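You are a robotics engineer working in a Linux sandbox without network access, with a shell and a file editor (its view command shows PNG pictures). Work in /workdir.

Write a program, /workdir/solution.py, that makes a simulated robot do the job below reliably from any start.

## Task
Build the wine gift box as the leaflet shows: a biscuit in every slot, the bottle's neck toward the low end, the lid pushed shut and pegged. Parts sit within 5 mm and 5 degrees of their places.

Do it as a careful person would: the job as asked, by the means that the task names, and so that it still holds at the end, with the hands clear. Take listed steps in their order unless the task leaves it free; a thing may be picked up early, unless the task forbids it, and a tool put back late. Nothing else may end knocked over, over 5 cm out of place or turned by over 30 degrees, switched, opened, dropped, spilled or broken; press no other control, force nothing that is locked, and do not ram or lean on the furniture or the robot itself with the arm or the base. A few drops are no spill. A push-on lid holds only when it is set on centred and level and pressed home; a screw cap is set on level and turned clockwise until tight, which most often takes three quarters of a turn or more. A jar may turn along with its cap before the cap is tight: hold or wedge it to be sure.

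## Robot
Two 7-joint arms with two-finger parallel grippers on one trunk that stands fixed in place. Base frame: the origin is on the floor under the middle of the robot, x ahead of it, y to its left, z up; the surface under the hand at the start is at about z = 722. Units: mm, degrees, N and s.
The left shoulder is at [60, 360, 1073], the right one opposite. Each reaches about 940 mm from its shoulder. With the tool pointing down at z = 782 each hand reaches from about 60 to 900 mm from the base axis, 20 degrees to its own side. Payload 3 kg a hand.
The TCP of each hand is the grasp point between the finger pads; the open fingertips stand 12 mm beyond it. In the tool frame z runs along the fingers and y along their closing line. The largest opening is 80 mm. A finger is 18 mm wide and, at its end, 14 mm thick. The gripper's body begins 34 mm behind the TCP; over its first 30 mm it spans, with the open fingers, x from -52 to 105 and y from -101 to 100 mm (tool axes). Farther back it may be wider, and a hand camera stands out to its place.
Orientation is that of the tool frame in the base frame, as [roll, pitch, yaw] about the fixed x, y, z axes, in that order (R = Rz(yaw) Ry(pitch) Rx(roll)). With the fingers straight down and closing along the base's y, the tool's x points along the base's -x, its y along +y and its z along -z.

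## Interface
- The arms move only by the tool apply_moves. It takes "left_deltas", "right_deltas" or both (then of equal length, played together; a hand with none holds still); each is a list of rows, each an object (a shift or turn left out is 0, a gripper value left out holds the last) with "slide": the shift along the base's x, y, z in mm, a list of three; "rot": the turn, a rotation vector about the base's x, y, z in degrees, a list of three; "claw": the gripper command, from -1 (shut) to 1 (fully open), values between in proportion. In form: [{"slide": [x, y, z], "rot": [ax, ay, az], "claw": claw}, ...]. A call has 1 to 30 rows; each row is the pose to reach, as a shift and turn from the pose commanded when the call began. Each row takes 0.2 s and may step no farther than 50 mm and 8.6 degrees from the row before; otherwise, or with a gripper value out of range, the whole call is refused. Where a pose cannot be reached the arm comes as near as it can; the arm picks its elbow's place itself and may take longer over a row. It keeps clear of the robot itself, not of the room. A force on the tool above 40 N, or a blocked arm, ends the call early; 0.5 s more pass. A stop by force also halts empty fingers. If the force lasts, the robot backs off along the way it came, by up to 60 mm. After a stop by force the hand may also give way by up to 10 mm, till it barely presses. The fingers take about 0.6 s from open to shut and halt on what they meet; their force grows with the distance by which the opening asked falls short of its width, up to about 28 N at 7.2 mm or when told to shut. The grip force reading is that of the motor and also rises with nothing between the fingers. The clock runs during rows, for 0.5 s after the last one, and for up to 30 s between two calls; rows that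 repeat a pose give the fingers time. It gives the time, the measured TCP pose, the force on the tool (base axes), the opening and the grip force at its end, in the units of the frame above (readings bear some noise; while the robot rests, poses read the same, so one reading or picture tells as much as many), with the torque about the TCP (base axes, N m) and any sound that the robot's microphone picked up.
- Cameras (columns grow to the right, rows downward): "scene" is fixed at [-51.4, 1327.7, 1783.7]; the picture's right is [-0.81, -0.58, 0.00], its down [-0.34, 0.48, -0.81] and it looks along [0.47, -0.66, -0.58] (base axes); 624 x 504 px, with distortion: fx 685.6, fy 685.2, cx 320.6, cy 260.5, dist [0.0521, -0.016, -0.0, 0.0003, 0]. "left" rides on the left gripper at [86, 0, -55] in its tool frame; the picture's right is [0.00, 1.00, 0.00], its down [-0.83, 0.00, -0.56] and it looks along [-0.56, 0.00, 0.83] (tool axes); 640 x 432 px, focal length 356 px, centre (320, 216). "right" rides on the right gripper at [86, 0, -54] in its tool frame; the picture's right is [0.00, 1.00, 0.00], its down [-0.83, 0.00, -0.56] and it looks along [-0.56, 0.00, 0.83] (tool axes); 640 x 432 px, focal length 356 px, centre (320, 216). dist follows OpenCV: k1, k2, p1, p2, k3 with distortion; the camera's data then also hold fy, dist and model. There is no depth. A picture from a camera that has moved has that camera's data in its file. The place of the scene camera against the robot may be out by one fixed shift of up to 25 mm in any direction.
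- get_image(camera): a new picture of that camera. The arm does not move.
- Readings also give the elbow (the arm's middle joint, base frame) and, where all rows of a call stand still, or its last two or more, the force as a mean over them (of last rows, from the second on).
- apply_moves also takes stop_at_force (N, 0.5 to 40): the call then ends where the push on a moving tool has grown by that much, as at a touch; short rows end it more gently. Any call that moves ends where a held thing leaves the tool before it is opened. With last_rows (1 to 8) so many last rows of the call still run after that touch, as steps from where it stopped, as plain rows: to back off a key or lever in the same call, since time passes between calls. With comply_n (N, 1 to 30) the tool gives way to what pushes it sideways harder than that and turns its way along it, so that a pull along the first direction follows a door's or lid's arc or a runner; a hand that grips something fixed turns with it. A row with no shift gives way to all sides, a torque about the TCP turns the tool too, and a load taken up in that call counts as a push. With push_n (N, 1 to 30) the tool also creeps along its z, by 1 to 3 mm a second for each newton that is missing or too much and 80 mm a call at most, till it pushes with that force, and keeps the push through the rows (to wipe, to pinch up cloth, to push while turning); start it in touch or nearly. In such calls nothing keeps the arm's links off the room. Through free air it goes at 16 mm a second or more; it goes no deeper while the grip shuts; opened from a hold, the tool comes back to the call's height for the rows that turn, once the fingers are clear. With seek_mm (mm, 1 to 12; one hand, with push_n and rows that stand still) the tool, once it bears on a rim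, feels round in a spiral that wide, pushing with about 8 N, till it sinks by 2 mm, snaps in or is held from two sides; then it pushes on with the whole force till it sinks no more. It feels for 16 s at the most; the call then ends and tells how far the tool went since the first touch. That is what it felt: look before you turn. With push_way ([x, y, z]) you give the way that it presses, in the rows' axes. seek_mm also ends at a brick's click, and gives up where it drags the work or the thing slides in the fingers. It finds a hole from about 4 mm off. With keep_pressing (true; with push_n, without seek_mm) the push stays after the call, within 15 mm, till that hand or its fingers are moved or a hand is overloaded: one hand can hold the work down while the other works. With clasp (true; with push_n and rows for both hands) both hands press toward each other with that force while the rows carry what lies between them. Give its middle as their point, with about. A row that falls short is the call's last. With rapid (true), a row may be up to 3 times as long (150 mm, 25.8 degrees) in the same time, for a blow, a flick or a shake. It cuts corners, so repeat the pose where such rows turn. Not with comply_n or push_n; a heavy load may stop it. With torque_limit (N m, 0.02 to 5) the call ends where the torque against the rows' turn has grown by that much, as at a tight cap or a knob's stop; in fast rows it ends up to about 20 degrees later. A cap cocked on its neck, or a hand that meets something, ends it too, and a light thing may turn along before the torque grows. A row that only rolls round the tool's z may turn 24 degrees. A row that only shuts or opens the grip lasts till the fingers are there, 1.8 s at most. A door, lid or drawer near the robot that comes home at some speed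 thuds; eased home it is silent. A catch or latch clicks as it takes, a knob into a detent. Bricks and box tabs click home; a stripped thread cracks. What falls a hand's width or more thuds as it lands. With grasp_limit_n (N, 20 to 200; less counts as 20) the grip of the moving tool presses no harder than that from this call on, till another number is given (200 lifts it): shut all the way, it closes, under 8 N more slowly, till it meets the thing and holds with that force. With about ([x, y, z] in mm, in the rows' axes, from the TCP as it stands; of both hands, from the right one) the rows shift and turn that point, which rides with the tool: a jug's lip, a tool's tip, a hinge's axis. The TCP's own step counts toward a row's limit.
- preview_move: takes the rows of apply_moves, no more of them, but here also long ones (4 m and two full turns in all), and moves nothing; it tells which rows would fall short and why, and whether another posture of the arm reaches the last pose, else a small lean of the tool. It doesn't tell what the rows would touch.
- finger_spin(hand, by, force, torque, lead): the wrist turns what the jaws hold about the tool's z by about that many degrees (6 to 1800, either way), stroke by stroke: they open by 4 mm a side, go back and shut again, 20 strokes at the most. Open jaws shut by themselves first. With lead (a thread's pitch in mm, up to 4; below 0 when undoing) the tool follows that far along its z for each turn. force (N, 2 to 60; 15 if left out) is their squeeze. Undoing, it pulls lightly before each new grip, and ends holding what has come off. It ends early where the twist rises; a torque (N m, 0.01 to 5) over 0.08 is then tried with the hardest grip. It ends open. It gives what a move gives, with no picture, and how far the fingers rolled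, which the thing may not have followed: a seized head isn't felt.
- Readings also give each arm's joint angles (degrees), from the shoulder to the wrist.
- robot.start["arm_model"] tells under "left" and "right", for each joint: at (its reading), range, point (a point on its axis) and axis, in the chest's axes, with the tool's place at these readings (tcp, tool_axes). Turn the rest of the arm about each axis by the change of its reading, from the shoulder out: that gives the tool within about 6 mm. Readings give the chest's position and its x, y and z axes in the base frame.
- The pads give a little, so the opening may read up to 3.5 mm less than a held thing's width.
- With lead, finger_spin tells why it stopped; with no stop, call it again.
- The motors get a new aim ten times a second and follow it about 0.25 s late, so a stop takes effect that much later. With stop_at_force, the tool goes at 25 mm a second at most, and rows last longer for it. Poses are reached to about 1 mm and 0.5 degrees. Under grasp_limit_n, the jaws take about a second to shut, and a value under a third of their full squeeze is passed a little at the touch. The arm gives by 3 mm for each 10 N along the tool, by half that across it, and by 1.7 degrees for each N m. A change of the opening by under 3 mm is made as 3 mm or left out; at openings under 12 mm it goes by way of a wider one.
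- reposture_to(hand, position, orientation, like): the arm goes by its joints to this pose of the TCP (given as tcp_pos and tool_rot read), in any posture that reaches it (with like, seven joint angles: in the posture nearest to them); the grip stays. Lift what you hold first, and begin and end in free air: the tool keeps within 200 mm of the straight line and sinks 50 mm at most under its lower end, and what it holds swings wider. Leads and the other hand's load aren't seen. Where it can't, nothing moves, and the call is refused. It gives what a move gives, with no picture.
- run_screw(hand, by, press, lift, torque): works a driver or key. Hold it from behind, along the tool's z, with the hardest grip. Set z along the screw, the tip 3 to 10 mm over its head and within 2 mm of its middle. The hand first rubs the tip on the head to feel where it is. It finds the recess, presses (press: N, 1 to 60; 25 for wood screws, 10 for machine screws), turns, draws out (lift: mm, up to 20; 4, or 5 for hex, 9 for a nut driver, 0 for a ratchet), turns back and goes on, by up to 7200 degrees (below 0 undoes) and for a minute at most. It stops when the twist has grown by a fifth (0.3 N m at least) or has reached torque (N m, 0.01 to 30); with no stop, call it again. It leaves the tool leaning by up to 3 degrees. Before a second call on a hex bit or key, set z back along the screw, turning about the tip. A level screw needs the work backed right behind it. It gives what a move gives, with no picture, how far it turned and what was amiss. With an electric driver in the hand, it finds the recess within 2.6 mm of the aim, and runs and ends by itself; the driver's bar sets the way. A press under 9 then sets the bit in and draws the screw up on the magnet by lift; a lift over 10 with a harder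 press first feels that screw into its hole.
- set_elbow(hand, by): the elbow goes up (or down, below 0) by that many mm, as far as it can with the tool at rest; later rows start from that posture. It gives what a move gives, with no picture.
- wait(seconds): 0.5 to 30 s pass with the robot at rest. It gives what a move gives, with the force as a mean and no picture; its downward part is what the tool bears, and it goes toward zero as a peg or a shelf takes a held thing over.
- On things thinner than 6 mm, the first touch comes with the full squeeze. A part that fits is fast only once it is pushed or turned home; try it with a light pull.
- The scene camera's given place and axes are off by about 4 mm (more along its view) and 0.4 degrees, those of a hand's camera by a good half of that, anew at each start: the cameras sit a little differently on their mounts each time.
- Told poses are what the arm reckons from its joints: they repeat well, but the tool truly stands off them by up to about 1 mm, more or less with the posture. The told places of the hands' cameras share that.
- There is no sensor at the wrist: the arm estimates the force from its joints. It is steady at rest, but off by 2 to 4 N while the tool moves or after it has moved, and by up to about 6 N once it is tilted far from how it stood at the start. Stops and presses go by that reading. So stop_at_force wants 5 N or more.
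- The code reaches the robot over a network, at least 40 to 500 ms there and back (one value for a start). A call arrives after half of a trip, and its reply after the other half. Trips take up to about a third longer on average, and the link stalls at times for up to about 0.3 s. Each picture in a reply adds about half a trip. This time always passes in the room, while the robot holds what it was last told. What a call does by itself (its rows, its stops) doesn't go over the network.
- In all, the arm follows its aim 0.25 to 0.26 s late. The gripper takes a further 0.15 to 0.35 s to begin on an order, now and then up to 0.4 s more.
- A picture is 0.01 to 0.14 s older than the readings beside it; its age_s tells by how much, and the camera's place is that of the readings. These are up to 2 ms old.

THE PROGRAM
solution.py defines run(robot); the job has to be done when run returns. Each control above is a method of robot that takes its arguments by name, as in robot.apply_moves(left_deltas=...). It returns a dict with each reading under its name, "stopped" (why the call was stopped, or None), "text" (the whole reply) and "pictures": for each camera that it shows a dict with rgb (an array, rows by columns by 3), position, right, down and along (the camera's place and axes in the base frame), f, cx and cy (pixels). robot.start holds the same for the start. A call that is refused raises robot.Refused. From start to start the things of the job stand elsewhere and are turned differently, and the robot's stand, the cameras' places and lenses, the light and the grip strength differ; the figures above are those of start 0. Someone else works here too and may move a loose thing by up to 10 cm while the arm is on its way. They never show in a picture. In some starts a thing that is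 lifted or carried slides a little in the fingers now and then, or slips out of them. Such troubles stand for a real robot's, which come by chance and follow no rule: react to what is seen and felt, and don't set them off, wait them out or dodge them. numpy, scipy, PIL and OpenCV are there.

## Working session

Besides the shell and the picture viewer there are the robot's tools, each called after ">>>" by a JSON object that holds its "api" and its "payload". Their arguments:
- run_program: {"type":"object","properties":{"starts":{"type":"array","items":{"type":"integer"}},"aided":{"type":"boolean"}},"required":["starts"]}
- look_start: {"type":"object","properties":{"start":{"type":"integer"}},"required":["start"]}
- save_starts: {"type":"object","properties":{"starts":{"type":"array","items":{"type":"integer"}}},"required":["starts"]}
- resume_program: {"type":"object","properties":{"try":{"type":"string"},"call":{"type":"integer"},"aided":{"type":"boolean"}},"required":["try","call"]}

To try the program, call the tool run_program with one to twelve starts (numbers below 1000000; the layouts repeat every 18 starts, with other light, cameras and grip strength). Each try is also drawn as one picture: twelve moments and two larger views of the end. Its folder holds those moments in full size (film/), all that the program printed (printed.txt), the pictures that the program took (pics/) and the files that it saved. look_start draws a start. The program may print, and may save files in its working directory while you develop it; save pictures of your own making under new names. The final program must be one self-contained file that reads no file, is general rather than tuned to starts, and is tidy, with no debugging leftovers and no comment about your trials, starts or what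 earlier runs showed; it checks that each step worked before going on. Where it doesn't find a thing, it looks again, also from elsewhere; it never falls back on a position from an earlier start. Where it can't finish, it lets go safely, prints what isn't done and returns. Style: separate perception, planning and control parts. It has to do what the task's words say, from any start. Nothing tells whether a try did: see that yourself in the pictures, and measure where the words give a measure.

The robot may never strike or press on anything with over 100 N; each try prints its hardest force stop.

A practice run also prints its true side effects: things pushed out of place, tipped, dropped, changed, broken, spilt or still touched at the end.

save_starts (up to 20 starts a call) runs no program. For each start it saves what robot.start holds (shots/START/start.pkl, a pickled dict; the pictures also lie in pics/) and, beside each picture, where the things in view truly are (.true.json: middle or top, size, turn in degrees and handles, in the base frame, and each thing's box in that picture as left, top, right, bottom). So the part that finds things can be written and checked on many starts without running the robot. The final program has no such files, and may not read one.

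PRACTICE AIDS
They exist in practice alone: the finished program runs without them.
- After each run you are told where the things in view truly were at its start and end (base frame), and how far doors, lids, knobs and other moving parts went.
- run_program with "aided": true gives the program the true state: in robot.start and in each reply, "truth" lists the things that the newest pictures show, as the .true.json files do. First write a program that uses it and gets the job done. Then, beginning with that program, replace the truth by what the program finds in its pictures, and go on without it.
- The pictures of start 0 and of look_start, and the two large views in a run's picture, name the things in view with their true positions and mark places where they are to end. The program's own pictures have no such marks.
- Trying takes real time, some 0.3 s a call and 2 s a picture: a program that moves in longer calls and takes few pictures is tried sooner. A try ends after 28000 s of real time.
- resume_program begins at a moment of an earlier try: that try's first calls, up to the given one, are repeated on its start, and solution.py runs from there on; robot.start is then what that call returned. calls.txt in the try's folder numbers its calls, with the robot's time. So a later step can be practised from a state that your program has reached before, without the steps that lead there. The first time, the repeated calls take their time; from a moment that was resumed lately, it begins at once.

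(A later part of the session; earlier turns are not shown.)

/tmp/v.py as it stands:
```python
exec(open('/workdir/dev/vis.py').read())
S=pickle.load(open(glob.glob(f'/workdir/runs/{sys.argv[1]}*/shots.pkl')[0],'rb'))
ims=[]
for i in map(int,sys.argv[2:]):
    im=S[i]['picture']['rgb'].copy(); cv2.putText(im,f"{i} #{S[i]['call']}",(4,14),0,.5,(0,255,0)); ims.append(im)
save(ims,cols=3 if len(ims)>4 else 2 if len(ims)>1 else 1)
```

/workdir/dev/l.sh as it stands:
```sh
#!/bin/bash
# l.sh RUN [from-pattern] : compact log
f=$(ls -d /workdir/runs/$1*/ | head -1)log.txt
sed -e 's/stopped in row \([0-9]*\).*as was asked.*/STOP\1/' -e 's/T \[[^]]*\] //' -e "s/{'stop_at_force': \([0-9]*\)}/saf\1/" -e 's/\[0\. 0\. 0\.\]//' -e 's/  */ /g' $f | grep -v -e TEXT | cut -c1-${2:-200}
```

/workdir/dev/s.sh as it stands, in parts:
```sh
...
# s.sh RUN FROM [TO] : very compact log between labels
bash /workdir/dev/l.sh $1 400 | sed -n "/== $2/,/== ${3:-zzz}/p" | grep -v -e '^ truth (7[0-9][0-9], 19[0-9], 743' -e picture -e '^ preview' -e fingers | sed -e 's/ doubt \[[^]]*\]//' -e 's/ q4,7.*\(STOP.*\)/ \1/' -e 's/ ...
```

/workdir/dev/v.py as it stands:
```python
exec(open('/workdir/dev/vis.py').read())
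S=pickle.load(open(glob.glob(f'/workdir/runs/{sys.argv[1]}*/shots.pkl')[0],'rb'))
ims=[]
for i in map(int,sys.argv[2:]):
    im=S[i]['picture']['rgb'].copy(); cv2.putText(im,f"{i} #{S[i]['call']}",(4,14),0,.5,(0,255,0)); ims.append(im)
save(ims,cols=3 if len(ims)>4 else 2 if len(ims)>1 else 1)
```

```bash
cd /workdir && bash dev/l.sh 023_start21 400 > /tmp/a.txt; n=$(grep -n "grip peg" /tmp/a.txt | head -1 | cut -d: -f1); sed -n "$((n+8)),$((n+75))p" /tmp/a.txt | grep -v -e '^ truth (7[0-9][0-9], 18' -e preview | sed -e 's/ doubt \[[^]]*\]//' -e 's/ q4,7.*\(STOP.*\)/ \1/' -e 's/ q4,7 [-0-9. ]*//' -e 's/ t[0-9.]* / /' -e 's/ lag \[[^]]*\]//' | cut -c1-150; echo ....; tail -42 /tmp/a.txt | sed -e 's/ doubt \[[^]]*\]//' -e 's/ lag \[[^]]*\]//'| cut -c1-190 | grep -v "truth (781"
```

```text
#527 l n1 [0. 0. 0.] -1.0 -> [567.8 148.5 766. ] [179.9 0.1 179.9] F [-0.1 -0.9 -0.7] gap 14.7 42.3
#528 l n2 [0. 0. 0.] -> [567.8 148.5 766. ] [179.9 0.1 179.9] F [-0.3 -1. -0.7] gap 14.7 41.8
#529 l n6 [ 0. 0. 25.] -> [566.9 148.4 790.7] [179.9 0. 179.9] F [-1.2 0.5 -1.9] gap 14.7 42.3
#530 l n30 [213.9 -97.64 97.8 ] [ 0. -0.1 1.22] -> [780.9 51.1 888.4] [-179.9 0.2 -178.7] F [-1. 0.2 -1. ] gap 14.7 41.8
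#531 l n4 [ 3.43 -1.57 -8.78] [ 0. -0. 0.02] -> [785. 49.4 879.8] [-179.9 0.2 -178.7] F [-0.8 0.1 -0.2] gap 14.7 42.2
#532 picture 150 left
 fit bottom [ 0.02 0.17 -0.19 -0. 0. -0.18] 62/109
#534 r n13 [271.59 187.01 -37.61] [ 31.09 -22.08 47.48] 1.0 -> [ 751.3 -114. 963. ] [ 179.7 37.1 -101.1] F [-0.9 1.4 1.6] gap 79.6 0.1
#535 picture 151 left
 fit bottom [ 0.23 0.11 -0.03 0. 0. -0.09] 57/108
 fit bottom [ 0.25 0.17 -0.05 0. 0. -0.12] 60/110
#536 picture 152 right
 fit register [-1.58 -0.6 -0.71 0. -0.14 0.05] 204/257
 held [-0.4 0. -0.04 -0. 0.3 0. ] [0.38 0. 0.24 0. 0.54 0. ] 18/18
 truth (784, 49, 864, -95, 0)
#537 l n3 [-0.66 -0.03 0. ] [ 0.01 -0.3 -0.18] -> [783.9 49.3 879.3] [ 179.9 0.4 -179. ] F [-0.6 0.6 -0.1] gap 14.7 41.5
#538 l n2 [ 0. 0. -9.23] [ 0. 0. -0.] saf8 -> [784.2 49.3 870.3] [ 179.9 0.4 -179. ] F [-0.4 -0.1 0.6] gap 14.7 42.2
#539 picture 153 left
 fit bottom [-0.08 -0.15 0.29 0. -0. 0.06] 59/105
 fit bottom [-0.12 -0.39 0.39 0. 0. 0.14] 56/103
#540 picture 154 right
 fit register [-0.08 0.11 0.06 0.06 0.03 0.01] 196/259
 held [-0.04 0. 0.02 -0. 0.14 0. ] [0.35 0. 0.22 0. 0.53 0. ] 18/18
 truth (783, 49, 854, -95, 0)
 miss [-0.04 -0. 0.02 0. -0.14 -0. ]
#541 l n3 [-0.04 -0. 0.02] [ 0. -0.14 -0. ] -> [784.1 49.4 870.4] [ 179.9 0.4 -179. ] F [-0.4 0. 0.6] gap 14.7 42.1
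#542 l n7 [ 0. 0. -10.] saf8 -> [783.7 49.3 860.6] [ 179.9 0.4 -179. ] F [ 0.4 -0.6 0.5] gap 14.7 42.1
#543 picture 155 left
 fit bottom [ 0.25 -0.14 0.13 0. -0. -0.04] 47/90
 fit bottom [ 0.05 -0.93 0.46 -0. -0. 0.18] 47/97
#544 picture 156 right
 fit register [ 0.34 0.04 0.23 -0.03 -0.08 -0.03] 171/224
 held [ 0.29 0. -0.2 -0. -0.18 0. ] [0.91 0. 0.55 0. 0.81 0. ] 14/14
 truth (783, 49, 845, -95, 0)
 attempt peg 15.0 1 -0.03 0.48 -4.92 0.1 0.14 -0.06 0.1 -4.7 -4.7 0 0 92.78
#545 l n6 [ 0.29 0.01 -11.7 ] [-0. 0.18 0. ] saf8 -> [783.8 49. 859.1] [ 179.9 0.4 -179. ] F [0.5 0.3 0.6] gap 14.7 42.2 STOP5
 short 10.3 lowest 0.0
#546 l n4 [ 0.26 0. 11.23] [-0. 0.18 0. ] -> [784.2 49.1 869.9] [ 179.9 0.4 -179. ] F [-0.3 0.5 -1.4] gap 14.7 41.6
#547 picture 157 left
 fit bottom [ 0.05 0.01 0.18 0. -0. -0.01] 54/105
 fit bottom [ 0.04 -0.25 0.31 -0. -0. 0.07] 53/105
#548 picture 158 right
 fit register [-0.31 0.05 -0.24 0.1 0.1 0.04] 196/242
 held [-0.32 0. 0.21 -0. 0.24 0. ] [0.35 0. 0.22 0. 0.54 0. ] 18/18
 truth (783, 49, 854, -95, 0)
 miss [-0.33 -0.01 0.21 0. -0.24 -0. ]
#549 l n3 [-0.33 -0.01 0.21] [ 0. -0.24 -0. ] -> [784.2 49.1 870. ] [ 179.9 0.4 -179. ] F [-0.3 0.5 -1.5] gap 14.7 41.8
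#550 l n7 [ 0. 0. -10.] [ 0. -0. -0.] saf8 -> [784.2 48.9 860.3] [ 179.9 0.4 -179. ] F [-0.7 0.4 0.9] gap 14.7 41.5
#551 picture 159 left
 fit bottom [ 0.21 -0.32 0.38 0. -0. 0.06] 56/102
 fit bottom [ 0.2 -0.52 0.49 -0. 0. 0.13] 56/101
#552 picture 160 right
 fit register [ 0.2 0.05 0.2 -0.03 -0.07 -0.03] 175/226
 held [ 0.13 0. -0.1 -0. -0.17 0. ] [0.88 0. 0.53 0. 0.8 0. ] 14/14
 truth (783, 49, 844, -96, 0)
 attempt peg 15.0 1 0.46 0.07 -5.23 0.1 0.2 -0.06 -0.2 -5.1 -5.1 0.0 0.0 92.78
#553 l n6 [ 0.13 0. -11.6 ] [-0. 0.17 0. ] saf8 -> [784.1 48.6 859. ] [ 179.9 0.4 -179. ] F [-0.7 0.3 0.8] gap 14.7 42.5 STOP5
....
#964 picture 358 right
 fit register [ 0.03 -0.04 -0.03 -0.02 -0.01 0.02] 173/250
 held [ 0.07 0. -0.11 -0. 0.81 0. ] [0.35 0. 0.21 0. 0.54 0. ] 17/18
 truth (784, 46, 854, -99, 1)
 miss [ 0.09 0. -0.11 0.02 -0.9 -0. ]
#965 t1468.4 l n3 [ 0.09 0. -0.11] [ 0.02 -0.9 -0. ] -> [783.7 45.9 869.9] [ 179.8 6.3 -179.1] F [ 0. 0.9 -2. ] gap 14.7 41.8 q4,7 64.3 31.0 
#966 t1470.5 l n7 [ 0. 0. -10.] [ 0. -0. -0.] saf8 -> [783.7 45.8 861.4] [ 179.8 6.3 -179.1] F [-0.2 0.8 1.6] gap 14.7 42.0 q4,7 64.2 31.1 
#967 picture 359 left
 fit bottom [ 0.56 -0.22 0.25 0. -0. 0.21] 44/97
 fit bottom [-4.34 -0.29 0.3 -0. -0. 0.24] 50/110
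#968 picture 360 right
 fit register [ 0.01 0.11 -0.03 -0.01 0. -0.03] 148/221
 held [ 0.66 0. 2.09 -0. -0.06 0. ] [0.95 0. 0.59 0. 0.83 0. ] 11/12
 truth (784, 46, 843, -100, 1)
 attempt peg 15.0 1 0.33 -1.42 -4.34 0.2 0.25 -0.21 0.7 -6.5 -6.5 0.29 -1.26 92.78
#969 t1473.6 l n6 [ 0.42 0.01 -9.35] [-0. 0.06 -0. ] saf8 -> [783.5 45.8 861.3] [ 179.8 6.3 -179.1] F [0.1 0.4 0.5] gap 14.7 42.6 q4,7 64.2 31.0 STOP5
 short 9.9 lowest 0.0
>> Trying again: the peg does not go in.
#970 t1480.5 l n30 [-216.02 102.41 -6.69] [-0. 0.06 -1.14] -> [567. 148.9 853.5] [180. 6.2 179.9] F [-1. 0.5 0. ] gap 14.7 41.7 q4,7 131.3 33.2 
#971 t1483.1 l n9 [ 0. 0. -72.12] [ 0. 0. -0.] -> [567.5 148.4 782.4] [180. 6.2 179.9] F [-0.6 0.4 0.9] gap 14.7 42.5 q4,7 129.1 37.0 
#972 t1485.2 l n7 [ 0. -0. -17.] [-0. -0.03 -0. ] saf8 -> [568.8 148.1 769.9] [-179.9 6.2 180. ] F [-1.1 0.5 0.9] gap 14.7 41.4 q4,7 128.3 37.4 STOP7
#973 t1486.5 l n1 [0. 0. 0.] -0.355 -> [567.7 148. 770. ] [-179.9 6.2 180. ] F [-0.8 0.6 0. ] gap 25.8 0.0 q4,7 128.4 37.5 
#974 t1488.5 l n7 [ 0. 0. 50.] -> [567. 148.8 819.8] [-179.9 6.2 180. ] F [ 0.1 0.9 -1.6] gap 25.8 0.0 q4,7 130.6 35.0 
#975 t1492.0 r n13 [-271.61 -185.1 37.19] [-31.05 22.12 -47.3 ] -> [ 479. -301. 1000.7] [ 179.8 0. -150.1] F [ 0.2 -1.4 2. ] gap 79.6 0.0 q4,7 147.1 -15.6 
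#976 t1495.7 l n14 [ 72.53 301.53 210.1 ] [ 0. 18.45 -0. ] 1.0 -> [ 639.7 449.8 1029.8] [179.8 -12.1 179.9] F [-0.5 1.1 -2.7] gap 80.0 0.0 q4,7 101.9 -6.8 
#977 picture 361 left
#978 t1499.7 l n15 [ 0. -420. 0.] [-0. -0. 0.] 1.0 -> [ 640.1 30. 1029.6] [179.9 -12.1 179.9] F [-1.2 1.7 -2.6] gap 80.0 0.0 q4,7 80.1 31.2 
#979 picture 362 left
#980 t1502.7 l n10 [ 0. 210. 0.] 1.0 -> [ 639.8 240. 1029.9] [179.9 -12.1 179.9] F [-0.3 1. -1.2] gap 80.0 0.1 q4,7 100.6 12.3 
#981 picture 363 left
#982 t1506.4 l n15 [ 0. -440. 0.] 1.0 -> [ 638.4 -119. 1029.3] [179.9 -12.1 179.9] F [-1.3 0.6 -1.7] gap 80.0 0.0 q4,7 28.1 40.8 
>> Trying again: the left hand was stopped: out of reach.
#983 t1507.6 l n6 [ 0. 0. 30.] -> [ 636.6 -117.3 1038.8] [-180. -12.1 179.9] F [-0.8 0.3 -2.3] gap 80.0 0.0 q4,7 28.2 40.6 
>> Trying again: the left hand was stopped: out of reach.
#984 t1508.9 l n6 [ 0. 0. 30.] -> [ 634.5 -116.1 1047.5] [179.9 -12.1 179.9] F [-0.9 0.6 -2.6] gap 80.0 0.1 q4,7 27.3 40.6 
>> Trying again: the left hand was stopped: out of reach.
#985 t1509.9 l n6 [ 0. 0. 30.] -> [ 633.4 -115.4 1053.5] [-180. -12. 179.9] F [-0.7 1.6 -2. ] gap 80.0 0.0 q4,7 28.6 40.2 
>> Trying again: the left hand was stopped: out of reach.
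>> Stopped: the peg could not be put in its place. Not done: peg.
#986 t1514.5 l n18 [-153.4 535.4 -53.5] [ -0.01 -12. 0.1 ] -> [ 480.4 420.7 1000.2] [-180. -0.2 180. ] F [-0.2 0.3 -0.1] gap 80.0 0.1 q4,7 146.9 -5.2 
```

```bash
cd /workdir && python3 dev/v.py 023_start21 147 148 151 152 && cat src/b_shapes.py
```

```text
# ======================================================================================
# Perception: what the kit's parts look like
# ======================================================================================

BRIGHT, DARK, EITHER = 1, -1, 0


class Shape:
    """A part's visible edges, cut into short pieces, and the blocks that it fills.

    An edge row holds start, end, the normal of its face, the way into that face,
    and whether the face looks brighter or darker than what lies beside it.
    """

    def __init__(self, piece=9.0):
        self.piece = piece
        self.edges = np.zeros((0, 13))
        self.blocks = []
        self.rods = []

    def block(self, x, y, z):
        self.blocks.append((np.eye(4), *np.array([sorted(x), sorted(y), sorted(z)], float).T))

    def rod(self, start, end, radius, tone=EITHER):
        self.rods.append((np.array(start, float), np.array(end, float), radius, tone))

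    def pieces(self, start, end, normal, inward, tone):
        count = max(1, round(norm(np.subtract(end, start)) / self.piece))
        cuts = np.linspace(start, end, count + 1)
        return np.c_[cuts[:-1], cuts[1:], np.tile(np.r_[normal, inward, tone], (count, 1))]

    def line(self, start, end, normal, inward, tone):
        self.edges = np.r_[self.edges, self.pieces(start, end, normal, inward, tone)]

    def face(self, corners, normal, tone=EITHER):
        """The rim of a flat face."""
        corners = np.array(corners, float)
        following = np.roll(corners, -1, axis=0)
        sense = np.sign(np.cross(corners, following).sum(0) @ normal)
        for start, end in zip(corners, following):
            self.line(start, end, normal, sense * unit(np.cross(normal, end - start)), tone)

    def top(self, x, y, z, tone):
        self.face([(x[0], y[0], z), (x[1], y[0], z), (x[1], y[1], z), (x[0], y[1], z)], Z, tone)

    def disc(self, x, y, z, radius, tone):
        angles = np.radians(np.arange(0, 360, 30))
        self.face([(x + radius * np.cos(a), y + radius * np.sin(a), z) for a in angles], Z, tone)

    def broad_faces(self, half_profile, half_thickness):
        """Both faces of an upright plate whose profile is mirrored in x."""
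        profile = [*half_profile, *((-x, z) for x, z in reversed(half_profile) if x)]
        for way in (-1, 1):
            self.face([(x, way * half_thickness, z) for x, z in profile], way * Y)

    def narrow_faces(self, x, y, z):
        """The upright edges of a plate's two narrow faces."""
        for way in (-1, 1):
            for edge, inward in ((y[0], Y), (y[1], -Y)):
                self.line((way * x, edge, z[0]), (way * x, edge, z[1]), way * X, inward, EITHER)

    def edges_from(self, eye):
        """All edges, with the outlines that the round parts have from this point."""
        edges = [self.edges]
        for start, end, radius, tone in self.rods:
            axis = unit(end - start)
            toward = eye - start - axis * ((eye - start) @ axis)
            cosine = min(radius / (norm(toward) + 1e-9), 1.0)
            for way in (-1, 1):
                out = cosine * unit(toward) + way * np.sqrt(1 - cosine ** 2) * np.cross(axis, unit(toward))
                edges.append(self.pieces(start + radius * out, end + radius * out, unit(toward), -out, tone))
        return np.concatenate(edges)

    def hull(self, spacing=8.0):
        """Points all over the blocks' surfaces."""
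        points = []
        for _, low, high in self.blocks:
            axes = [np.linspace(a, b, int(np.ceil((b - a) / spacing)) + 1) for a, b in zip(low, high)]
            grid = np.stack(np.meshgrid(*axes), -1).reshape(-1, 3)
            points.append(grid[((grid == low) | (grid == high)).any(1)])
        return np.concatenate(points)


class Group:
    """Several posed shapes taken as one, in the frame of a given origin."""

    def __init__(self, bodies, origin):
        self.members = [(shape, inv(origin) @ frame) for shape, frame in bodies]
        self.blocks = [(frame @ own, low, high) for shape, frame in self.members for own, low, high in shape.blocks]

    def edges_from(self, eye):
        rows = []
        for shape, frame in self.members:
            edges, turn = shape.edges_from(place(inv(frame), eye)), frame[:3, :3].T
            rows.append(np.c_[place(frame, edges[:, :3]), place(frame, edges[:, 3:6]),
                              edges[:, 6:9] @ turn, edges[:, 9:12] @ turn, edges[:, 12]])
        return np.concatenate(rows)


def span(half, middle=0.0):
    return middle - half, middle + half


# The box's frame lies in the middle of the bottom's top face, with x toward the low end.
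BOARD_THICKNESS, BOTTOM_THICKNESS, RACK_HEIGHT = 12.0, 18.0, 16.0
HALF_LENGTH, HALF_WIDTH, LID_HALF_LENGTH = 143.0, 61.0, 135.0
SIDE_Y, SIDE_SLOT_X, END_X, YOKE_X = 53.5, 85.0, 135.5, 72.0
RIM_Z, EAR_Z, GROOVE_Z, BISCUIT_Z, SLOT_DEPTH = 90.0, 14.7, (74.8, 82.0), 10.5, 12.5
PIN_LENGTH, PEG_LENGTH, PEG_HOLE = 15.0, 33.0, (-50.0, -100.0)


def board_shape():
    shape = Shape(piece=16.0)
    shape.top(span(160), span(400), 0, DARK)
    shape.block(span(160), span(400), (-BOARD_THICKNESS, 0))
    shape.top(span(38, -50), span(130, 5), RACK_HEIGHT, DARK)
    shape.disc(*PEG_HOLE, RACK_HEIGHT, 3.5, DARK)
    shape.block(span(38, -50), span(130, 5), (0, RACK_HEIGHT))
    return shape


def bottom_shape():
    shape = Shape()
    shape.top(span(143), span(61), 0, BRIGHT)
    shape.block(span(143), span(61), (-BOTTOM_THICKNESS, 0))
    shape.narrow_faces(143, span(61), (-BOTTOM_THICKNESS, 0))
    for way in (-1, 1):
        shape.line((way * 143, -61, -BOTTOM_THICKNESS), (way * 143, 61, -BOTTOM_THICKNESS), way * X, Z, EITHER)
        shape.top(span(2.25, way * END_X), span(31.5), 0, DARK)
        for y in (-SIDE_Y, SIDE_Y):
            shape.top(span(31.5, way * SIDE_SLOT_X), span(2.25, y), 0, DARK)
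    return shape


def biscuit_shape():
    shape = Shape()
    xs = np.linspace(-24, 24, 9)
    rim = np.c_[xs, np.zeros(9), np.sqrt(39.84 ** 2 - xs ** 2) - 28.34]
    for start, end in zip(rim, rim[1:]):
        normal = unit(np.cross(end - start, Y))
        for way in (-1, 1):
            shape.line(start + 2 * way * Y, end + 2 * way * Y, normal, -way * Y, EITHER)
            shape.line(2 * way * Y - start, 2 * way * Y - end, way * Y, normal, EITHER)
    for length, height in ((24, 3.4), (14, 8.9), (4, 11.3)):
        shape.block(span(length), span(2), span(height))
    return shape


def side_shape():
    """The trim is on the -y face."""
    shape = Shape()
    grooves = [(x + dx, y, RIM_Z) for x in (YOKE_X, -YOKE_X) for dx, y in ((5, 7.5), (5, 3.5), (-5, 3.5), (-5, 7.5))]
    shape.face([(-143, -7.5, RIM_Z), (143, -7.5, RIM_Z), (143, 7.5, RIM_Z), *grooves, (-143, 7.5, RIM_Z)], Z, BRIGHT)
    for way in (-1, 1):
        shape.line((way * 143, 7.5, 0), (way * 143, 7.5, GROOVE_Z[0]), Y, -way * X, EITHER)
        shape.line((way * 143, -7.5, 0), (way * 143, -7.5, RIM_Z), way * X, Y, BRIGHT)
        shape.line((way * 143, 7.5, 0), (way * 143, 7.5, GROOVE_Z[0]), unit(way * X - Y), -Y, EITHER)
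        shape.line((way * 143, -10, 0), (way * 143, -10, RIM_Z), unit(-way * X - Y / 4), -way * X, DARK)
        for y, facing in ((-10, way), (-7.5, -way)):
            shape.line((way * 131, y, 0), (way * 131, y, 78), unit(facing * X - Y / 4), way * X, DARK)
        for edge in (-1, 1):
            x = way * YOKE_X + 4.9 * edge
            shape.line((x, 7.5, 18), (x, 7.5, 72), Y, edge * X, EITHER)
    shape.line((-131, -10, 78), (131, -10, 78), -Y, Z, DARK)
    shape.line((-125, -7.5, 0), (125, -7.5, 0), -Y, Z, EITHER)
    shape.line((-143, 7.5, 0), (143, 7.5, 0), Y, Z, EITHER)
    shape.line((-143, 7.5, GROOVE_Z[1]), (143, 7.5, GROOVE_Z[1]), Y, Z, BRIGHT)
    shape.block(span(143), (-7.5, 3.5), (0, RIM_Z))
    shape.block(span(143), (-10, -7.5), (78, RIM_Z))
    for x in ((-143, -77), (-67, 67), (77, 143)):
        shape.block(x, (3.5, 7.5), (0, RIM_Z))
    return shape


def end_shape(height, holed):
    shape = Shape(piece=7.0)
    shape.top(span(45.5), span(7.5), height, BRIGHT)
    shape.broad_faces([(45.5, 0), (45.5, height)], 7.5)
    shape.narrow_faces(45.5, span(7.5), (0, height))
    shape.block(span(45.5), span(7.5), (0, height))
    if holed:
        shape.disc(0, 0, height, 3.75, DARK)
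    return shape


def yoke_shape(height, horn, radius, floor):
    shape = Shape(piece=6.0)
    cradle = [(radius * np.sin(a), floor + radius * (1 - np.cos(a))) for a in np.radians([75, 60, 45, 30, 15, 0])]
    shape.broad_faces([(0, 0), (45.2, 0), (45.2, EAR_Z), (49.2, EAR_Z), (49.2, height), (horn, height), *cradle], 4.5)
    shape.narrow_faces(49.2, span(4.4), (EAR_Z + 2, height))
    for way in (-1, 1):
        shape.top((way * horn, way * 49.2), span(4.4), height, EITHER)
        shape.block((way * horn, way * 49.2), span(4.4), (EAR_Z, height))
    shape.block(span(45.2), span(4.4), (0, floor))
    return shape


def bottle_shape():
    """The neck points along x."""
    shape = Shape(piece=12.0)
    shape.rod((-115, 0, 0), (22, 0, 0), 28.5)
    shape.rod((64, 0, 0), (118, 0, 0), 13.2)
    ring = np.array([(0, np.sin(a), np.cos(a)) for a in np.radians(np.arange(-60, 61, 15))])
    for x, radius, inward, tone in ((-82, 28.5, X, BRIGHT), (-11, 28.5, -X, BRIGHT), (82, 13.2, X, EITHER)):
        for start, end in zip(ring, ring[1:]):
            shape.line(x * X + radius * start, x * X + radius * end, unit(start + end), inward, tone)
    for width, height in ((20, 20), (27, 8), (8, 27)):
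        shape.block((-120, 30), span(width), span(height))
    shape.block((30, 120), span(9), span(9))
    return shape


def lid_shape():
    shape = Shape(piece=10.0)
    shape.top(span(135), span(49.5), 6, BRIGHT)
    shape.disc(127.5, 0, 6, 4, DARK)
    shape.top(span(34, 45), span(8), 22, DARK)
    shape.block(span(135), span(49.5), (0, 6))
    shape.block(span(35, 45), span(9), (6, 22))
    return shape


def peg_shape():
    shape = Shape(piece=4.0)
    shape.rod((0, 0, PIN_LENGTH + 1), (0, 0, PEG_LENGTH - 3), 7.9)
    shape.rod((0, 0, 2), (0, 0, PIN_LENGTH - 1), 2.75)
    shape.disc(0, 0, PEG_LENGTH, 6.2, EITHER)
    shape.block(span(5.5), span(5.5), (PIN_LENGTH, PEG_LENGTH))
    shape.block(span(1.9), span(1.9), (0, PIN_LENGTH))
    return shape


def hand_shape(gap, margin=0.0):
    """Fingers, body, camera and wrist in the tool's frame."""
    shape = Shape()
    for way in (-1, 1):
        for z, thickness in (((-9, 12 + margin), 14.5), ((-17, -9), 21), ((-34, -17), 26.5)):
            shape.block(span(9 + margin), (way * (gap / 2 - margin / 2), way * (gap / 2 + thickness + margin)), z)
    shape.block(span(23), span(101), (-70, -32))
    shape.block(span(32), span(101), (-115, -70))
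    shape.block((-53, -23), span(18), (-85, -32))
    shape.block((55, 106), span(19), (-100, -32))
    shape.block(span(60), span(60), (-200, -115))
    return shape


def pad_shape(y):
    """The line where a finger's dark pad meets its pale body, in the tool's frame."""
    shape = Shape(piece=3.0)
    shape.line((8, y, 10.5), (8, y, -1.5), X, -np.sign(y) * Y, DARK)
    return shape


BOARD, BOTTOM, BISCUIT, SIDE = board_shape(), bottom_shape(), biscuit_shape(), side_shape()
TALL_END, LOW_END = end_shape(RIM_Z, False), end_shape(74, True)
BODY_YOKE, NECK_YOKE = yoke_shape(39.5, 31.7, 30, 11.6), yoke_shape(54.5, 17.8, 15.3, 27.5)
BOTTLE, LID, PEG = bottle_shape(), lid_shape(), peg_shape()
```

View /tmp/m.png

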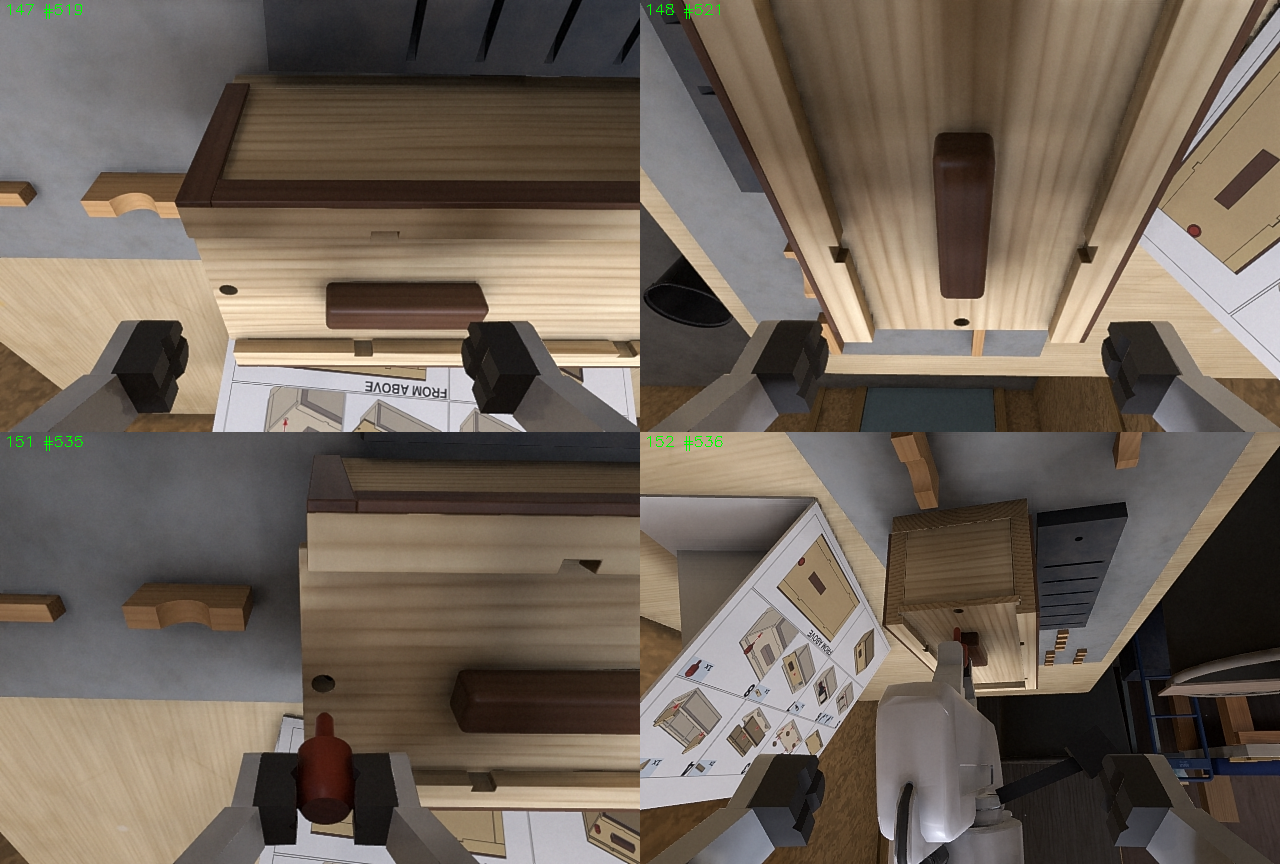

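```bash
cd /workdir && cat src/a_geometry.py src/c_vision.py
```

```text
"""Builds the wine gift box: bottom, biscuits, sides, ends, yokes, bottle, lid and peg."""
from contextlib import suppress
from copy import copy, deepcopy
from dataclasses import dataclass
from functools import partial
from itertools import compress, islice, product

import cv2
import numpy as np
from scipy.ndimage import gaussian_filter, gaussian_filter1d, maximum_filter, maximum_filter1d, uniform_filter1d
from scipy.optimize import least_squares
from scipy.spatial.transform import Rotation

# ======================================================================================
# Geometry: poses are 4 x 4 matrices, in mm and degrees
# ======================================================================================

X, Y, Z = np.eye(3)
inv = np.linalg.inv
norm = np.linalg.norm


def pose(x=0.0, y=0.0, z=0.0, roll=0.0, pitch=0.0, yaw=0.0):
    frame = np.eye(4)
    frame[:3, :3] = Rotation.from_euler("xyz", [roll, pitch, yaw], degrees=True).as_matrix()
    frame[:3, 3] = x, y, z
    return frame


def nudge(step):
    """The pose for a shift and a rotation vector."""
    frame = np.eye(4)
    frame[:3, :3] = Rotation.from_rotvec(np.array(step[3:], float), degrees=True).as_matrix()
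    frame[:3, 3] = step[:3]
    return frame


def offset(origin, frame):
    """Shift and rotation vector that lead from one pose to another, in the first one's axes."""
    step = inv(origin) @ frame
    return np.r_[step[:3, 3], Rotation.from_matrix(step[:3, :3]).as_rotvec(degrees=True)]


def difference(start, goal):
    """Shift and rotation vector that lead from one pose to another, in the base's axes."""
    turn = Rotation.from_matrix(goal[:3, :3] @ start[:3, :3].T)
    return np.r_[goal[:3, 3] - start[:3, 3], turn.as_rotvec(degrees=True)]


def moved(frame, step):
    """A pose after a shift, and a turn if one is given, in the base's axes."""
    frame = frame.copy()
    frame[:3, 3] += step[:3]
    if len(step) > 3:
        frame[:3, :3] = nudge(step)[:3, :3] @ frame[:3, :3]
    return frame


def at_height(frame, z):
    return moved(frame, Z * (z - frame[2, 3]))


def place(frame, points):
    return np.asarray(points, float) @ frame[:3, :3].T + frame[:3, 3]


def unit(vectors):
    return vectors / (norm(vectors, axis=-1, keepdims=True) + 1e-12)


def heading(frame):
    return float(np.degrees(np.arctan2(frame[1, 0], frame[0, 0])))


def levelled(frame):
    return pose(*frame[:3, 3], yaw=heading(frame))


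def wrapped(angle):
    return (angle + 180.0) % 360.0 - 180.0


# ======================================================================================
# Perception: fitting shapes to pictures
# ======================================================================================

PROFILE_STEP = 0.5


def camera_pose(picture):
    frame = np.eye(4)
    axes = np.array([picture["right"], picture["down"], picture["along"]], float).T
    frame[:3, :3] = Rotation.from_matrix(axes).as_matrix()
    frame[:3, 3] = picture["position"]
    return frame


class View:
    """A hand camera's picture, with the tool's pose, the camera's mount on it and the hands that block the sight."""

    def __init__(self, picture, tool, mount, hands):
        self.rgb = np.asarray(picture["rgb"], np.float32)
        self.focal = np.array([picture["f"], picture.get("fy", picture["f"])])
        self.centre = np.array([picture["cx"], picture["cy"]]) - 0.5
        self.lens = np.asarray(picture.get("dist", np.zeros(5)), float)
        self.tool, self.mount, self.hands = tool, mount, hands

    @property
    def camera(self):
        return self.tool @ self.mount

    def project(self, points):
        local = place(inv(self.camera), points)
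        flat = local[..., :2] / np.maximum(local[..., 2:], 1.0)
        square = np.minimum((flat ** 2).sum(-1, keepdims=True), 2.0)
        return flat * (1 + self.lens[0] * square + self.lens[1] * square ** 2) * self.focal + self.centre

    def ray(self, pixel):
        flat = (np.asarray(pixel, float) - self.centre) / self.focal
        square = flat @ flat
        flat = flat / (1 + self.lens[0] * square + self.lens[1] * square ** 2)
        return unit(self.camera[:3, :3] @ np.r_[flat, 1.0])

    def shows(self, points, border=3):
        pixels = self.project(points)
        ahead = place(inv(self.camera), points)[..., 2] > 15
        return ahead & ((pixels > border) & (pixels < np.array(self.rgb.shape[1::-1]) - border)).all(-1)

    def colours(self, pixels):
        grid = pixels.reshape(-1, pixels.shape[-2], 2).astype(np.float32)
        values = cv2.remap(self.rgb, grid, None, cv2.INTER_LINEAR, borderMode=cv2.BORDER_REPLICATE)
        return values.reshape(*pixels.shape[:-1], 3)

    def hidden(self, points, bodies):
        """Which points lie behind a hand or one of these (shape, pose) bodies."""
        covered = np.zeros(len(points), bool)
        for shape, frame in [*bodies, *self.hands]:
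            for own, low, high in shape.blocks:
                back = inv(frame @ own)
                eye = place(back, self.camera[:3, 3])
                sight = place(back, points) - eye + 1e-9
                near, far = (low + 0.3 - eye) / sight, (high - 0.3 - eye) / sight
                enters, leaves = np.minimum(near, far).max(1), np.maximum(near, far).min(1)
                covered |= (enters < leaves) & (enters < 1) & (enters > 0)
        return covered


class Probe:
    """How sharply a picture changes across each visible edge piece of a posed shape."""

    def __init__(self, view, shape, frame, others, spread):
        eye = place(inv(frame), view.camera[:3, 3])
        edges = shape.edges_from(eye)
        ends = place(frame, edges[:, :6].reshape(-1, 3))
        seen = view.shows(ends) & ~view.hidden(ends, [*others, (shape, frame)])
        facing = (unit(eye - edges[:, :3]) * edges[:, 6:9]).sum(1) > 0.2
        long_enough = norm(np.diff(view.project(ends).reshape(-1, 2, 2), axis=1)[:, 0], axis=1) > 2
        edges = edges[seen.reshape(-1, 2).all(1) & facing & long_enough]
        self.view, self.count = view, len(edges)
        if not self.count:
            return
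        self.points = (edges[:, :3] + edges[:, 3:6]) / 2
        self.pixels = view.project(place(frame, self.points))
        dots = view.project(place(frame, np.linspace(edges[:, :3], edges[:, 3:6], 11, axis=1)[:, 1:-1]))
        normals = unit(dots[:, -1] - dots[:, 0]) @ np.array([[0, 1], [-1, 0]])
        inward = view.project(place(frame, self.points + 0.2 * edges[:, 9:12])) - self.pixels
        self.normals = normals * np.sign((normals * inward).sum(1))[:, None]
        self.rates = np.stack([self.shift(frame @ nudge(0.01 * step)) / 0.01 for step in np.eye(6)], 1)
        self.reach = int(min(np.max(np.abs(self.rates) @ spread) + 5, 70))
        self.steps = np.arange(-self.reach, self.reach + 0.1, PROFILE_STEP)
        across = self.steps[None, None, :, None] * self.normals[:, None, None]
        colours = view.colours(dots[:, :, None] + across).mean(1)
        slope = gaussian_filter1d(colours, 1.4, axis=1, order=1, mode="nearest") / PROFILE_STEP
        tone, grey = edges[:, 12:], slope.mean(2)
        change = np.hypot(grey, 1.5 * norm(slope - grey[..., None], axis=2))
        self.slope = np.where(tone == EITHER, change, np.maximum(tone * grey, 0))
        contrast = self.slope / (uniform_filter1d(colours.mean(2), 13, axis=1) + 25)
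        self.strength = contrast ** 2 / (contrast ** 2 + 0.035 ** 2)

    def shift(self, frame):
        """How far each piece moves across itself in the picture when the shape takes this pose."""
        return ((self.view.project(place(frame, self.points)) - self.pixels) * self.normals).sum(1)

    def peaks(self):
        inner = self.slope[:, 1:-1]
        tops = (inner >= self.slope[:, :-2]) & (inner > self.slope[:, 2:])
        return np.pad(tops, ((0, 0), (1, 1))) * self.strength

    def scores(self, steps, cell):
        """The edge strength that the shape gathers after each of these small steps."""
        peaks = self.peaks()
        widths = np.round(norm(self.rates * cell, axis=1) / 2 / PROFILE_STEP).astype(int)
        total = np.zeros(len(steps), np.float32)
        for row, rate, width in zip(peaks, self.rates, widths):
            row = gaussian_filter1d(maximum_filter1d(row, 2 * width + 3), 1.0)
            total += np.interp(steps @ rate, self.steps, row, left=0, right=0)
        return total

    def nearest(self, window):
        """For each piece the place of the best edge within the window, and that edge's strength."""
        merit = self.peaks() * np.exp(-0.5 * (self.steps / (0.7 * window)) ** 2) * (np.abs(self.steps) <= window)
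        rows, best = np.arange(self.count), np.clip(merit.argmax(1), 1, len(self.steps) - 2)
        before, top, after = (self.slope[rows, best + k] for k in (-1, 0, 1))
        fraction = np.clip(0.5 * (before - after) / np.minimum(before - 2 * top + after, -1e-6), -1, 1)
        return self.steps[best] + fraction * PROFILE_STEP, self.strength[rows, best] * (merit.max(1) > 0)


@dataclass
class Fit:
    frame: np.ndarray
    visible: int = 0
    matched: float = 0.0
    doubt: np.ndarray = None
    marks: tuple = ()

    @property
    def support(self):
        """The share of the visible edge pieces that the picture bears out."""
        return self.matched / max(self.visible, 1)

    @property
    def merit(self):
        return self.matched * self.support

    def good(self, support=0.5, pieces=8):
        return bool(self.support >= support and self.matched >= pieces)


def probes_of(views, shape, frame, others, spread):
    probes = [Probe(view, shape, frame, others, spread) for view in views]
    return [probe for probe in probes if probe.count]


def best_step(probes, spread, cells=40000):
    """Searches the poses within the spread, first coarsely and then finely, for the best edge score."""
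    rates = np.percentile(np.abs(np.concatenate([probe.rates for probe in probes])), 90, axis=0)
    best, extent = np.zeros(6), np.array(spread, float)
    for _ in range(2):
        grain = 0.7
        while np.prod(2 * np.round(extent * rates / grain) + 1) > cells:
            grain *= 1.15
        halves = np.round(extent * rates / grain).astype(int)
        cell = np.where(halves > 0, extent / np.maximum(halves, 1), 0)
        axes = [middle + size * np.arange(-half, half + 1) for middle, size, half in zip(best, cell, halves)]
        steps = np.stack(np.meshgrid(*axes, indexing="ij"), -1).reshape(-1, 6)
        score = sum(probe.scores(steps, cell) for probe in probes)
        score = score - 0.02 * score.max() * ((steps / (spread + 1e-6)) ** 2).sum(1)
        best = steps[score.argmax()]
        if grain < 1:
            break
        extent = np.minimum(extent, 2 * grain / (rates + 1e-6))
    return best


def fit_shape(views, shape, guess, spread, others=(), pivot=np.eye(4)):
    """Finds a shape's pose near a guess; spread bounds the shift and turn about the pivot, in its axes."""
    spread = np.array(spread, float)
    shape = Group([(shape, np.eye(4))], pivot)
    guess = guess @ pivot
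    probes = probes_of(views, shape, guess, others, spread)
    if not probes:
        return Fit(guess @ inv(pivot), doubt=spread)
    frame = guess @ nudge(best_step(probes, spread))
    prior = np.diag(1 / (0.5 * spread + 1e-4) ** 2)
    for window in (3.0, 2.0, 1.5, 1.5):
        probes = probes_of(views, shape, frame, others, np.zeros(6))
        if not probes:
            return Fit(guess @ inv(pivot), doubt=spread)
        found = [probe.nearest(window) for probe in probes]
        misses, strengths = (np.concatenate(part) for part in zip(*found))
        rates = np.concatenate([probe.rates for probe in probes])
        step = np.zeros(6)
        for _ in range(6):
            left = misses - rates @ step
            weights = strengths / (1 + (left / (0.3 * window)) ** 2) ** 2 / 0.6 ** 2
            information = rates.T @ (weights[:, None] * rates) + prior
            step = np.linalg.solve(information, rates.T @ (weights * misses) - prior @ offset(guess, frame))
        frame = frame @ nudge(step)
    marks = [(probe.view, place(pivot, probe.points), probe.pixels + miss[:, None] * probe.normals,
              probe.normals, strength) for probe, (miss, strength) in zip(probes, found)]
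    matched = (np.minimum(2 * strengths, 1) * (np.abs(left) < 1.0)).sum()
    return Fit(frame @ inv(pivot), len(misses), matched, np.sqrt(np.diag(inv(information))), marks)


def calibrate(mount, fits):
    """The camera's mount, and the pose of a level thing, that best explain its edges as seen from many sides."""
    frame = levelled(fits[0].frame)

    def unpack(values):
        return mount @ nudge(values[:6]), frame @ pose(*values[6:9], yaw=values[9])

    def misses(values):
        trial, thing = unpack(values)
        errors = [values[:3] / 10, values[3:6] / 2]
        for view, points, pixels, normals, strengths in (mark for fit in fits for mark in fit.marks):
            view.mount = trial
            errors.append(((view.project(place(thing, points)) - pixels) * normals).sum(1) * strengths)
        return np.concatenate(errors)

    return unpack(least_squares(misses, np.zeros(10), loss="soft_l1", f_scale=0.5).x)


def centred_on_fingers(view, gap):
    """The camera's mount, shifted sideways so that the fingers are where the picture shows them."""
    view = copy(view)
    view.hands = []
    fits = [fit_shape([view], pad_shape(way * (gap / 2 + 9.8)), view.tool, (0, 4, 0, 0, 0, 0)) for way in (-1, 1)]
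    shift = np.mean([offset(view.tool, fit.frame)[1] for fit in fits])
    log("   fingers", np.array([(offset(view.tool, fit.frame)[1], fit.matched) for fit in fits]).ravel())  #D
    return pose(y=-shift) @ view.mount if all(fit.good(0.7, 3) for fit in fits) else view.mount


# ======================================================================================
# Perception: searching far and wide
# ======================================================================================

DIRECTIONS = 16


def edge_maps(view, xs, ys, z):
    """For each direction, how clearly a picture brightens that way on a level plane."""
    fine = [np.linspace(axis[0], axis[-1], 2 * len(axis) - 1) for axis in (xs, ys)]
    points = np.stack([*np.meshgrid(*fine, indexing="ij"), np.full((len(fine[0]), len(fine[1])), z)], -1)
    shade = gaussian_filter(np.log(view.colours(view.project(points)).mean(-1) + 25), 0.8)
    along_x, along_y = np.gradient(shade)
    square = along_x ** 2 + along_y ** 2
    strength = view.shows(points, 8) * square / (square + 0.04 ** 2)
    angle = np.degrees(np.arctan2(along_y, along_x))
    layers = (strength * (np.abs(wrapped(angle - 360 * k / DIRECTIONS)) < 20) for k in range(DIRECTIONS))
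    return np.array([cv2.dilate(layer.astype(np.float32), np.ones((3, 3)))[::2, ::2] for layer in layers])


def edge_ways(edges, sight):
    """The direction that leads across each edge into its face, as seen along the sight on a level plane."""
    along, inward = (vectors[:, :2] - np.outer(vectors[:, 2], sight[:2] / sight[2])
                     for vectors in (edges[:, 3:6] - edges[:, :3], edges[:, 9:12]))
    across = along @ np.array([[0, 1], [-1, 0]])
    across *= np.where((across * inward).sum(1) < 0, -1, 1)[:, None]
    return np.round(np.arctan2(across[:, 1], across[:, 0]) * DIRECTIONS / (2 * np.pi)).astype(int)


def candidates(views, shape, middle, radius, cell, count, tops_only=False):
    """The level poses round a point and as high as it, at any heading, where the shape's flatter edges fit best."""
    edges = shape.edges_from(1000 * Z)
    edges = edges[edges[:, 8] > 0.75 if tops_only else np.abs(unit(edges[:, 3:6] - edges[:, :3])[:, 2]) < 0.65]
    edges = edges[::len(edges) // 110 + 1]
    levels = 2 * np.round((edges[:, 2] + edges[:, 5]) / 4)
    extent = norm(edges[:, :2] + edges[:, 3:5], axis=1).max() / 2
    inner, border = int(radius / cell), int(extent / cell) + 2
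    xs, ys = (centre + cell * np.arange(-inner - border, inner + border + 1) for centre in middle[:2])
    maps = [{level: edge_maps(view, xs, ys, middle[2] + level) for level in set(levels)} for view in views]
    size, found = 2 * inner + 1, []
    for yaw in np.arange(0, 360, min(6.0, np.degrees(1.3 * cell / extent))):
        turned = place(pose(yaw=yaw), edges[:, :12].reshape(-1, 3)).reshape(-1, 12)
        cells = border + np.round((turned[:, :2] + turned[:, 3:5]) / 2 / cell).astype(int)
        score = np.zeros((size, size), np.float32)
        for view, layers in zip(views, maps):
            sight = unit(middle - view.camera[:3, 3])
            pieces = zip(cells, edge_ways(turned, sight), levels, edges[:, 12])
            for (i, j), way, level, tone in compress(pieces, turned[:, 6:9] @ sight < -0.2):
                bright, dark = (layers[level][(way + turn) % DIRECTIONS, i:i + size, j:j + size]
                                for turn in (0, DIRECTIONS // 2))
                score += bright if tone == BRIGHT else dark if tone == DARK else np.maximum(bright, dark)
        tops = np.argwhere((score == maximum_filter(score, 9)) & (score > 0.6 * score.max()))
        found += sorted((score[i, j], xs[border + i], ys[border + j], yaw) for i, j in tops)[-20:]
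    chosen = []
    for _, x, y, yaw in sorted(found, reverse=True):
        if len(chosen) < count and all(np.hypot(x - u, y - v) > 3 * cell or abs(wrapped(yaw - w)) > 15
                                       for u, v, w in chosen):
            chosen.append((x, y, yaw))
    return [pose(x, y, middle[2], yaw=yaw) for x, y, yaw in chosen]


def best_fit(views, shape, guesses, spread, others=(), pivot=np.eye(4)):
    fits = [fit_shape(views, shape, guess, spread, others, pivot) for guess in guesses]
    return max(fits, key=lambda fit: fit.merit, default=Fit(np.eye(4)))


def track(views, shape, guess, spread, wider, wide_spread, others=(), pivot=np.eye(4)):
    """Fits a shape close to the guess, unless a search round the wider guesses explains the pictures clearly better."""
    close = fit_shape(views, shape, guess, spread, others, pivot)
    if close.good(0.8):
        return close
    wide = best_fit(views, shape, wider, wide_spread, others, pivot)
    return wide if wide.merit > 1.25 * close.merit + 2 and wide.support > close.support + 0.1 else close


def red_spots(view, z):
    """The points at this height behind the picture's orange-red spots of about the peg's size."""
    red, green, blue = np.moveaxis(cv2.GaussianBlur(view.rgb, (0, 0), 1.0) + 4, -1, 0)
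    mask = (red > 1.45 * green) & (red > green + 25) & (red - green > 0.74 * (red - blue))
    count, labels, stats, middles = cv2.connectedComponentsWithStats(mask.astype(np.uint8))
    eye, spots = view.camera[:3, 3], []
    for label in range(1, count):
        (width, height, area), ray = stats[label, 2:], view.ray(middles[label])
        distance = (z - eye[2]) / min(ray[2], -1e-3)
        scale = distance * (ray @ view.camera[:3, 2]) ** 1.5 / view.focal[0]
        if 80 < area * scale ** 2 < 800 and max(width, height) * scale < 60 and distance < 600:
            if np.median((red / green)[labels == label]) < 3.3:
                spots.append(eye + distance * ray)
    return spots
```

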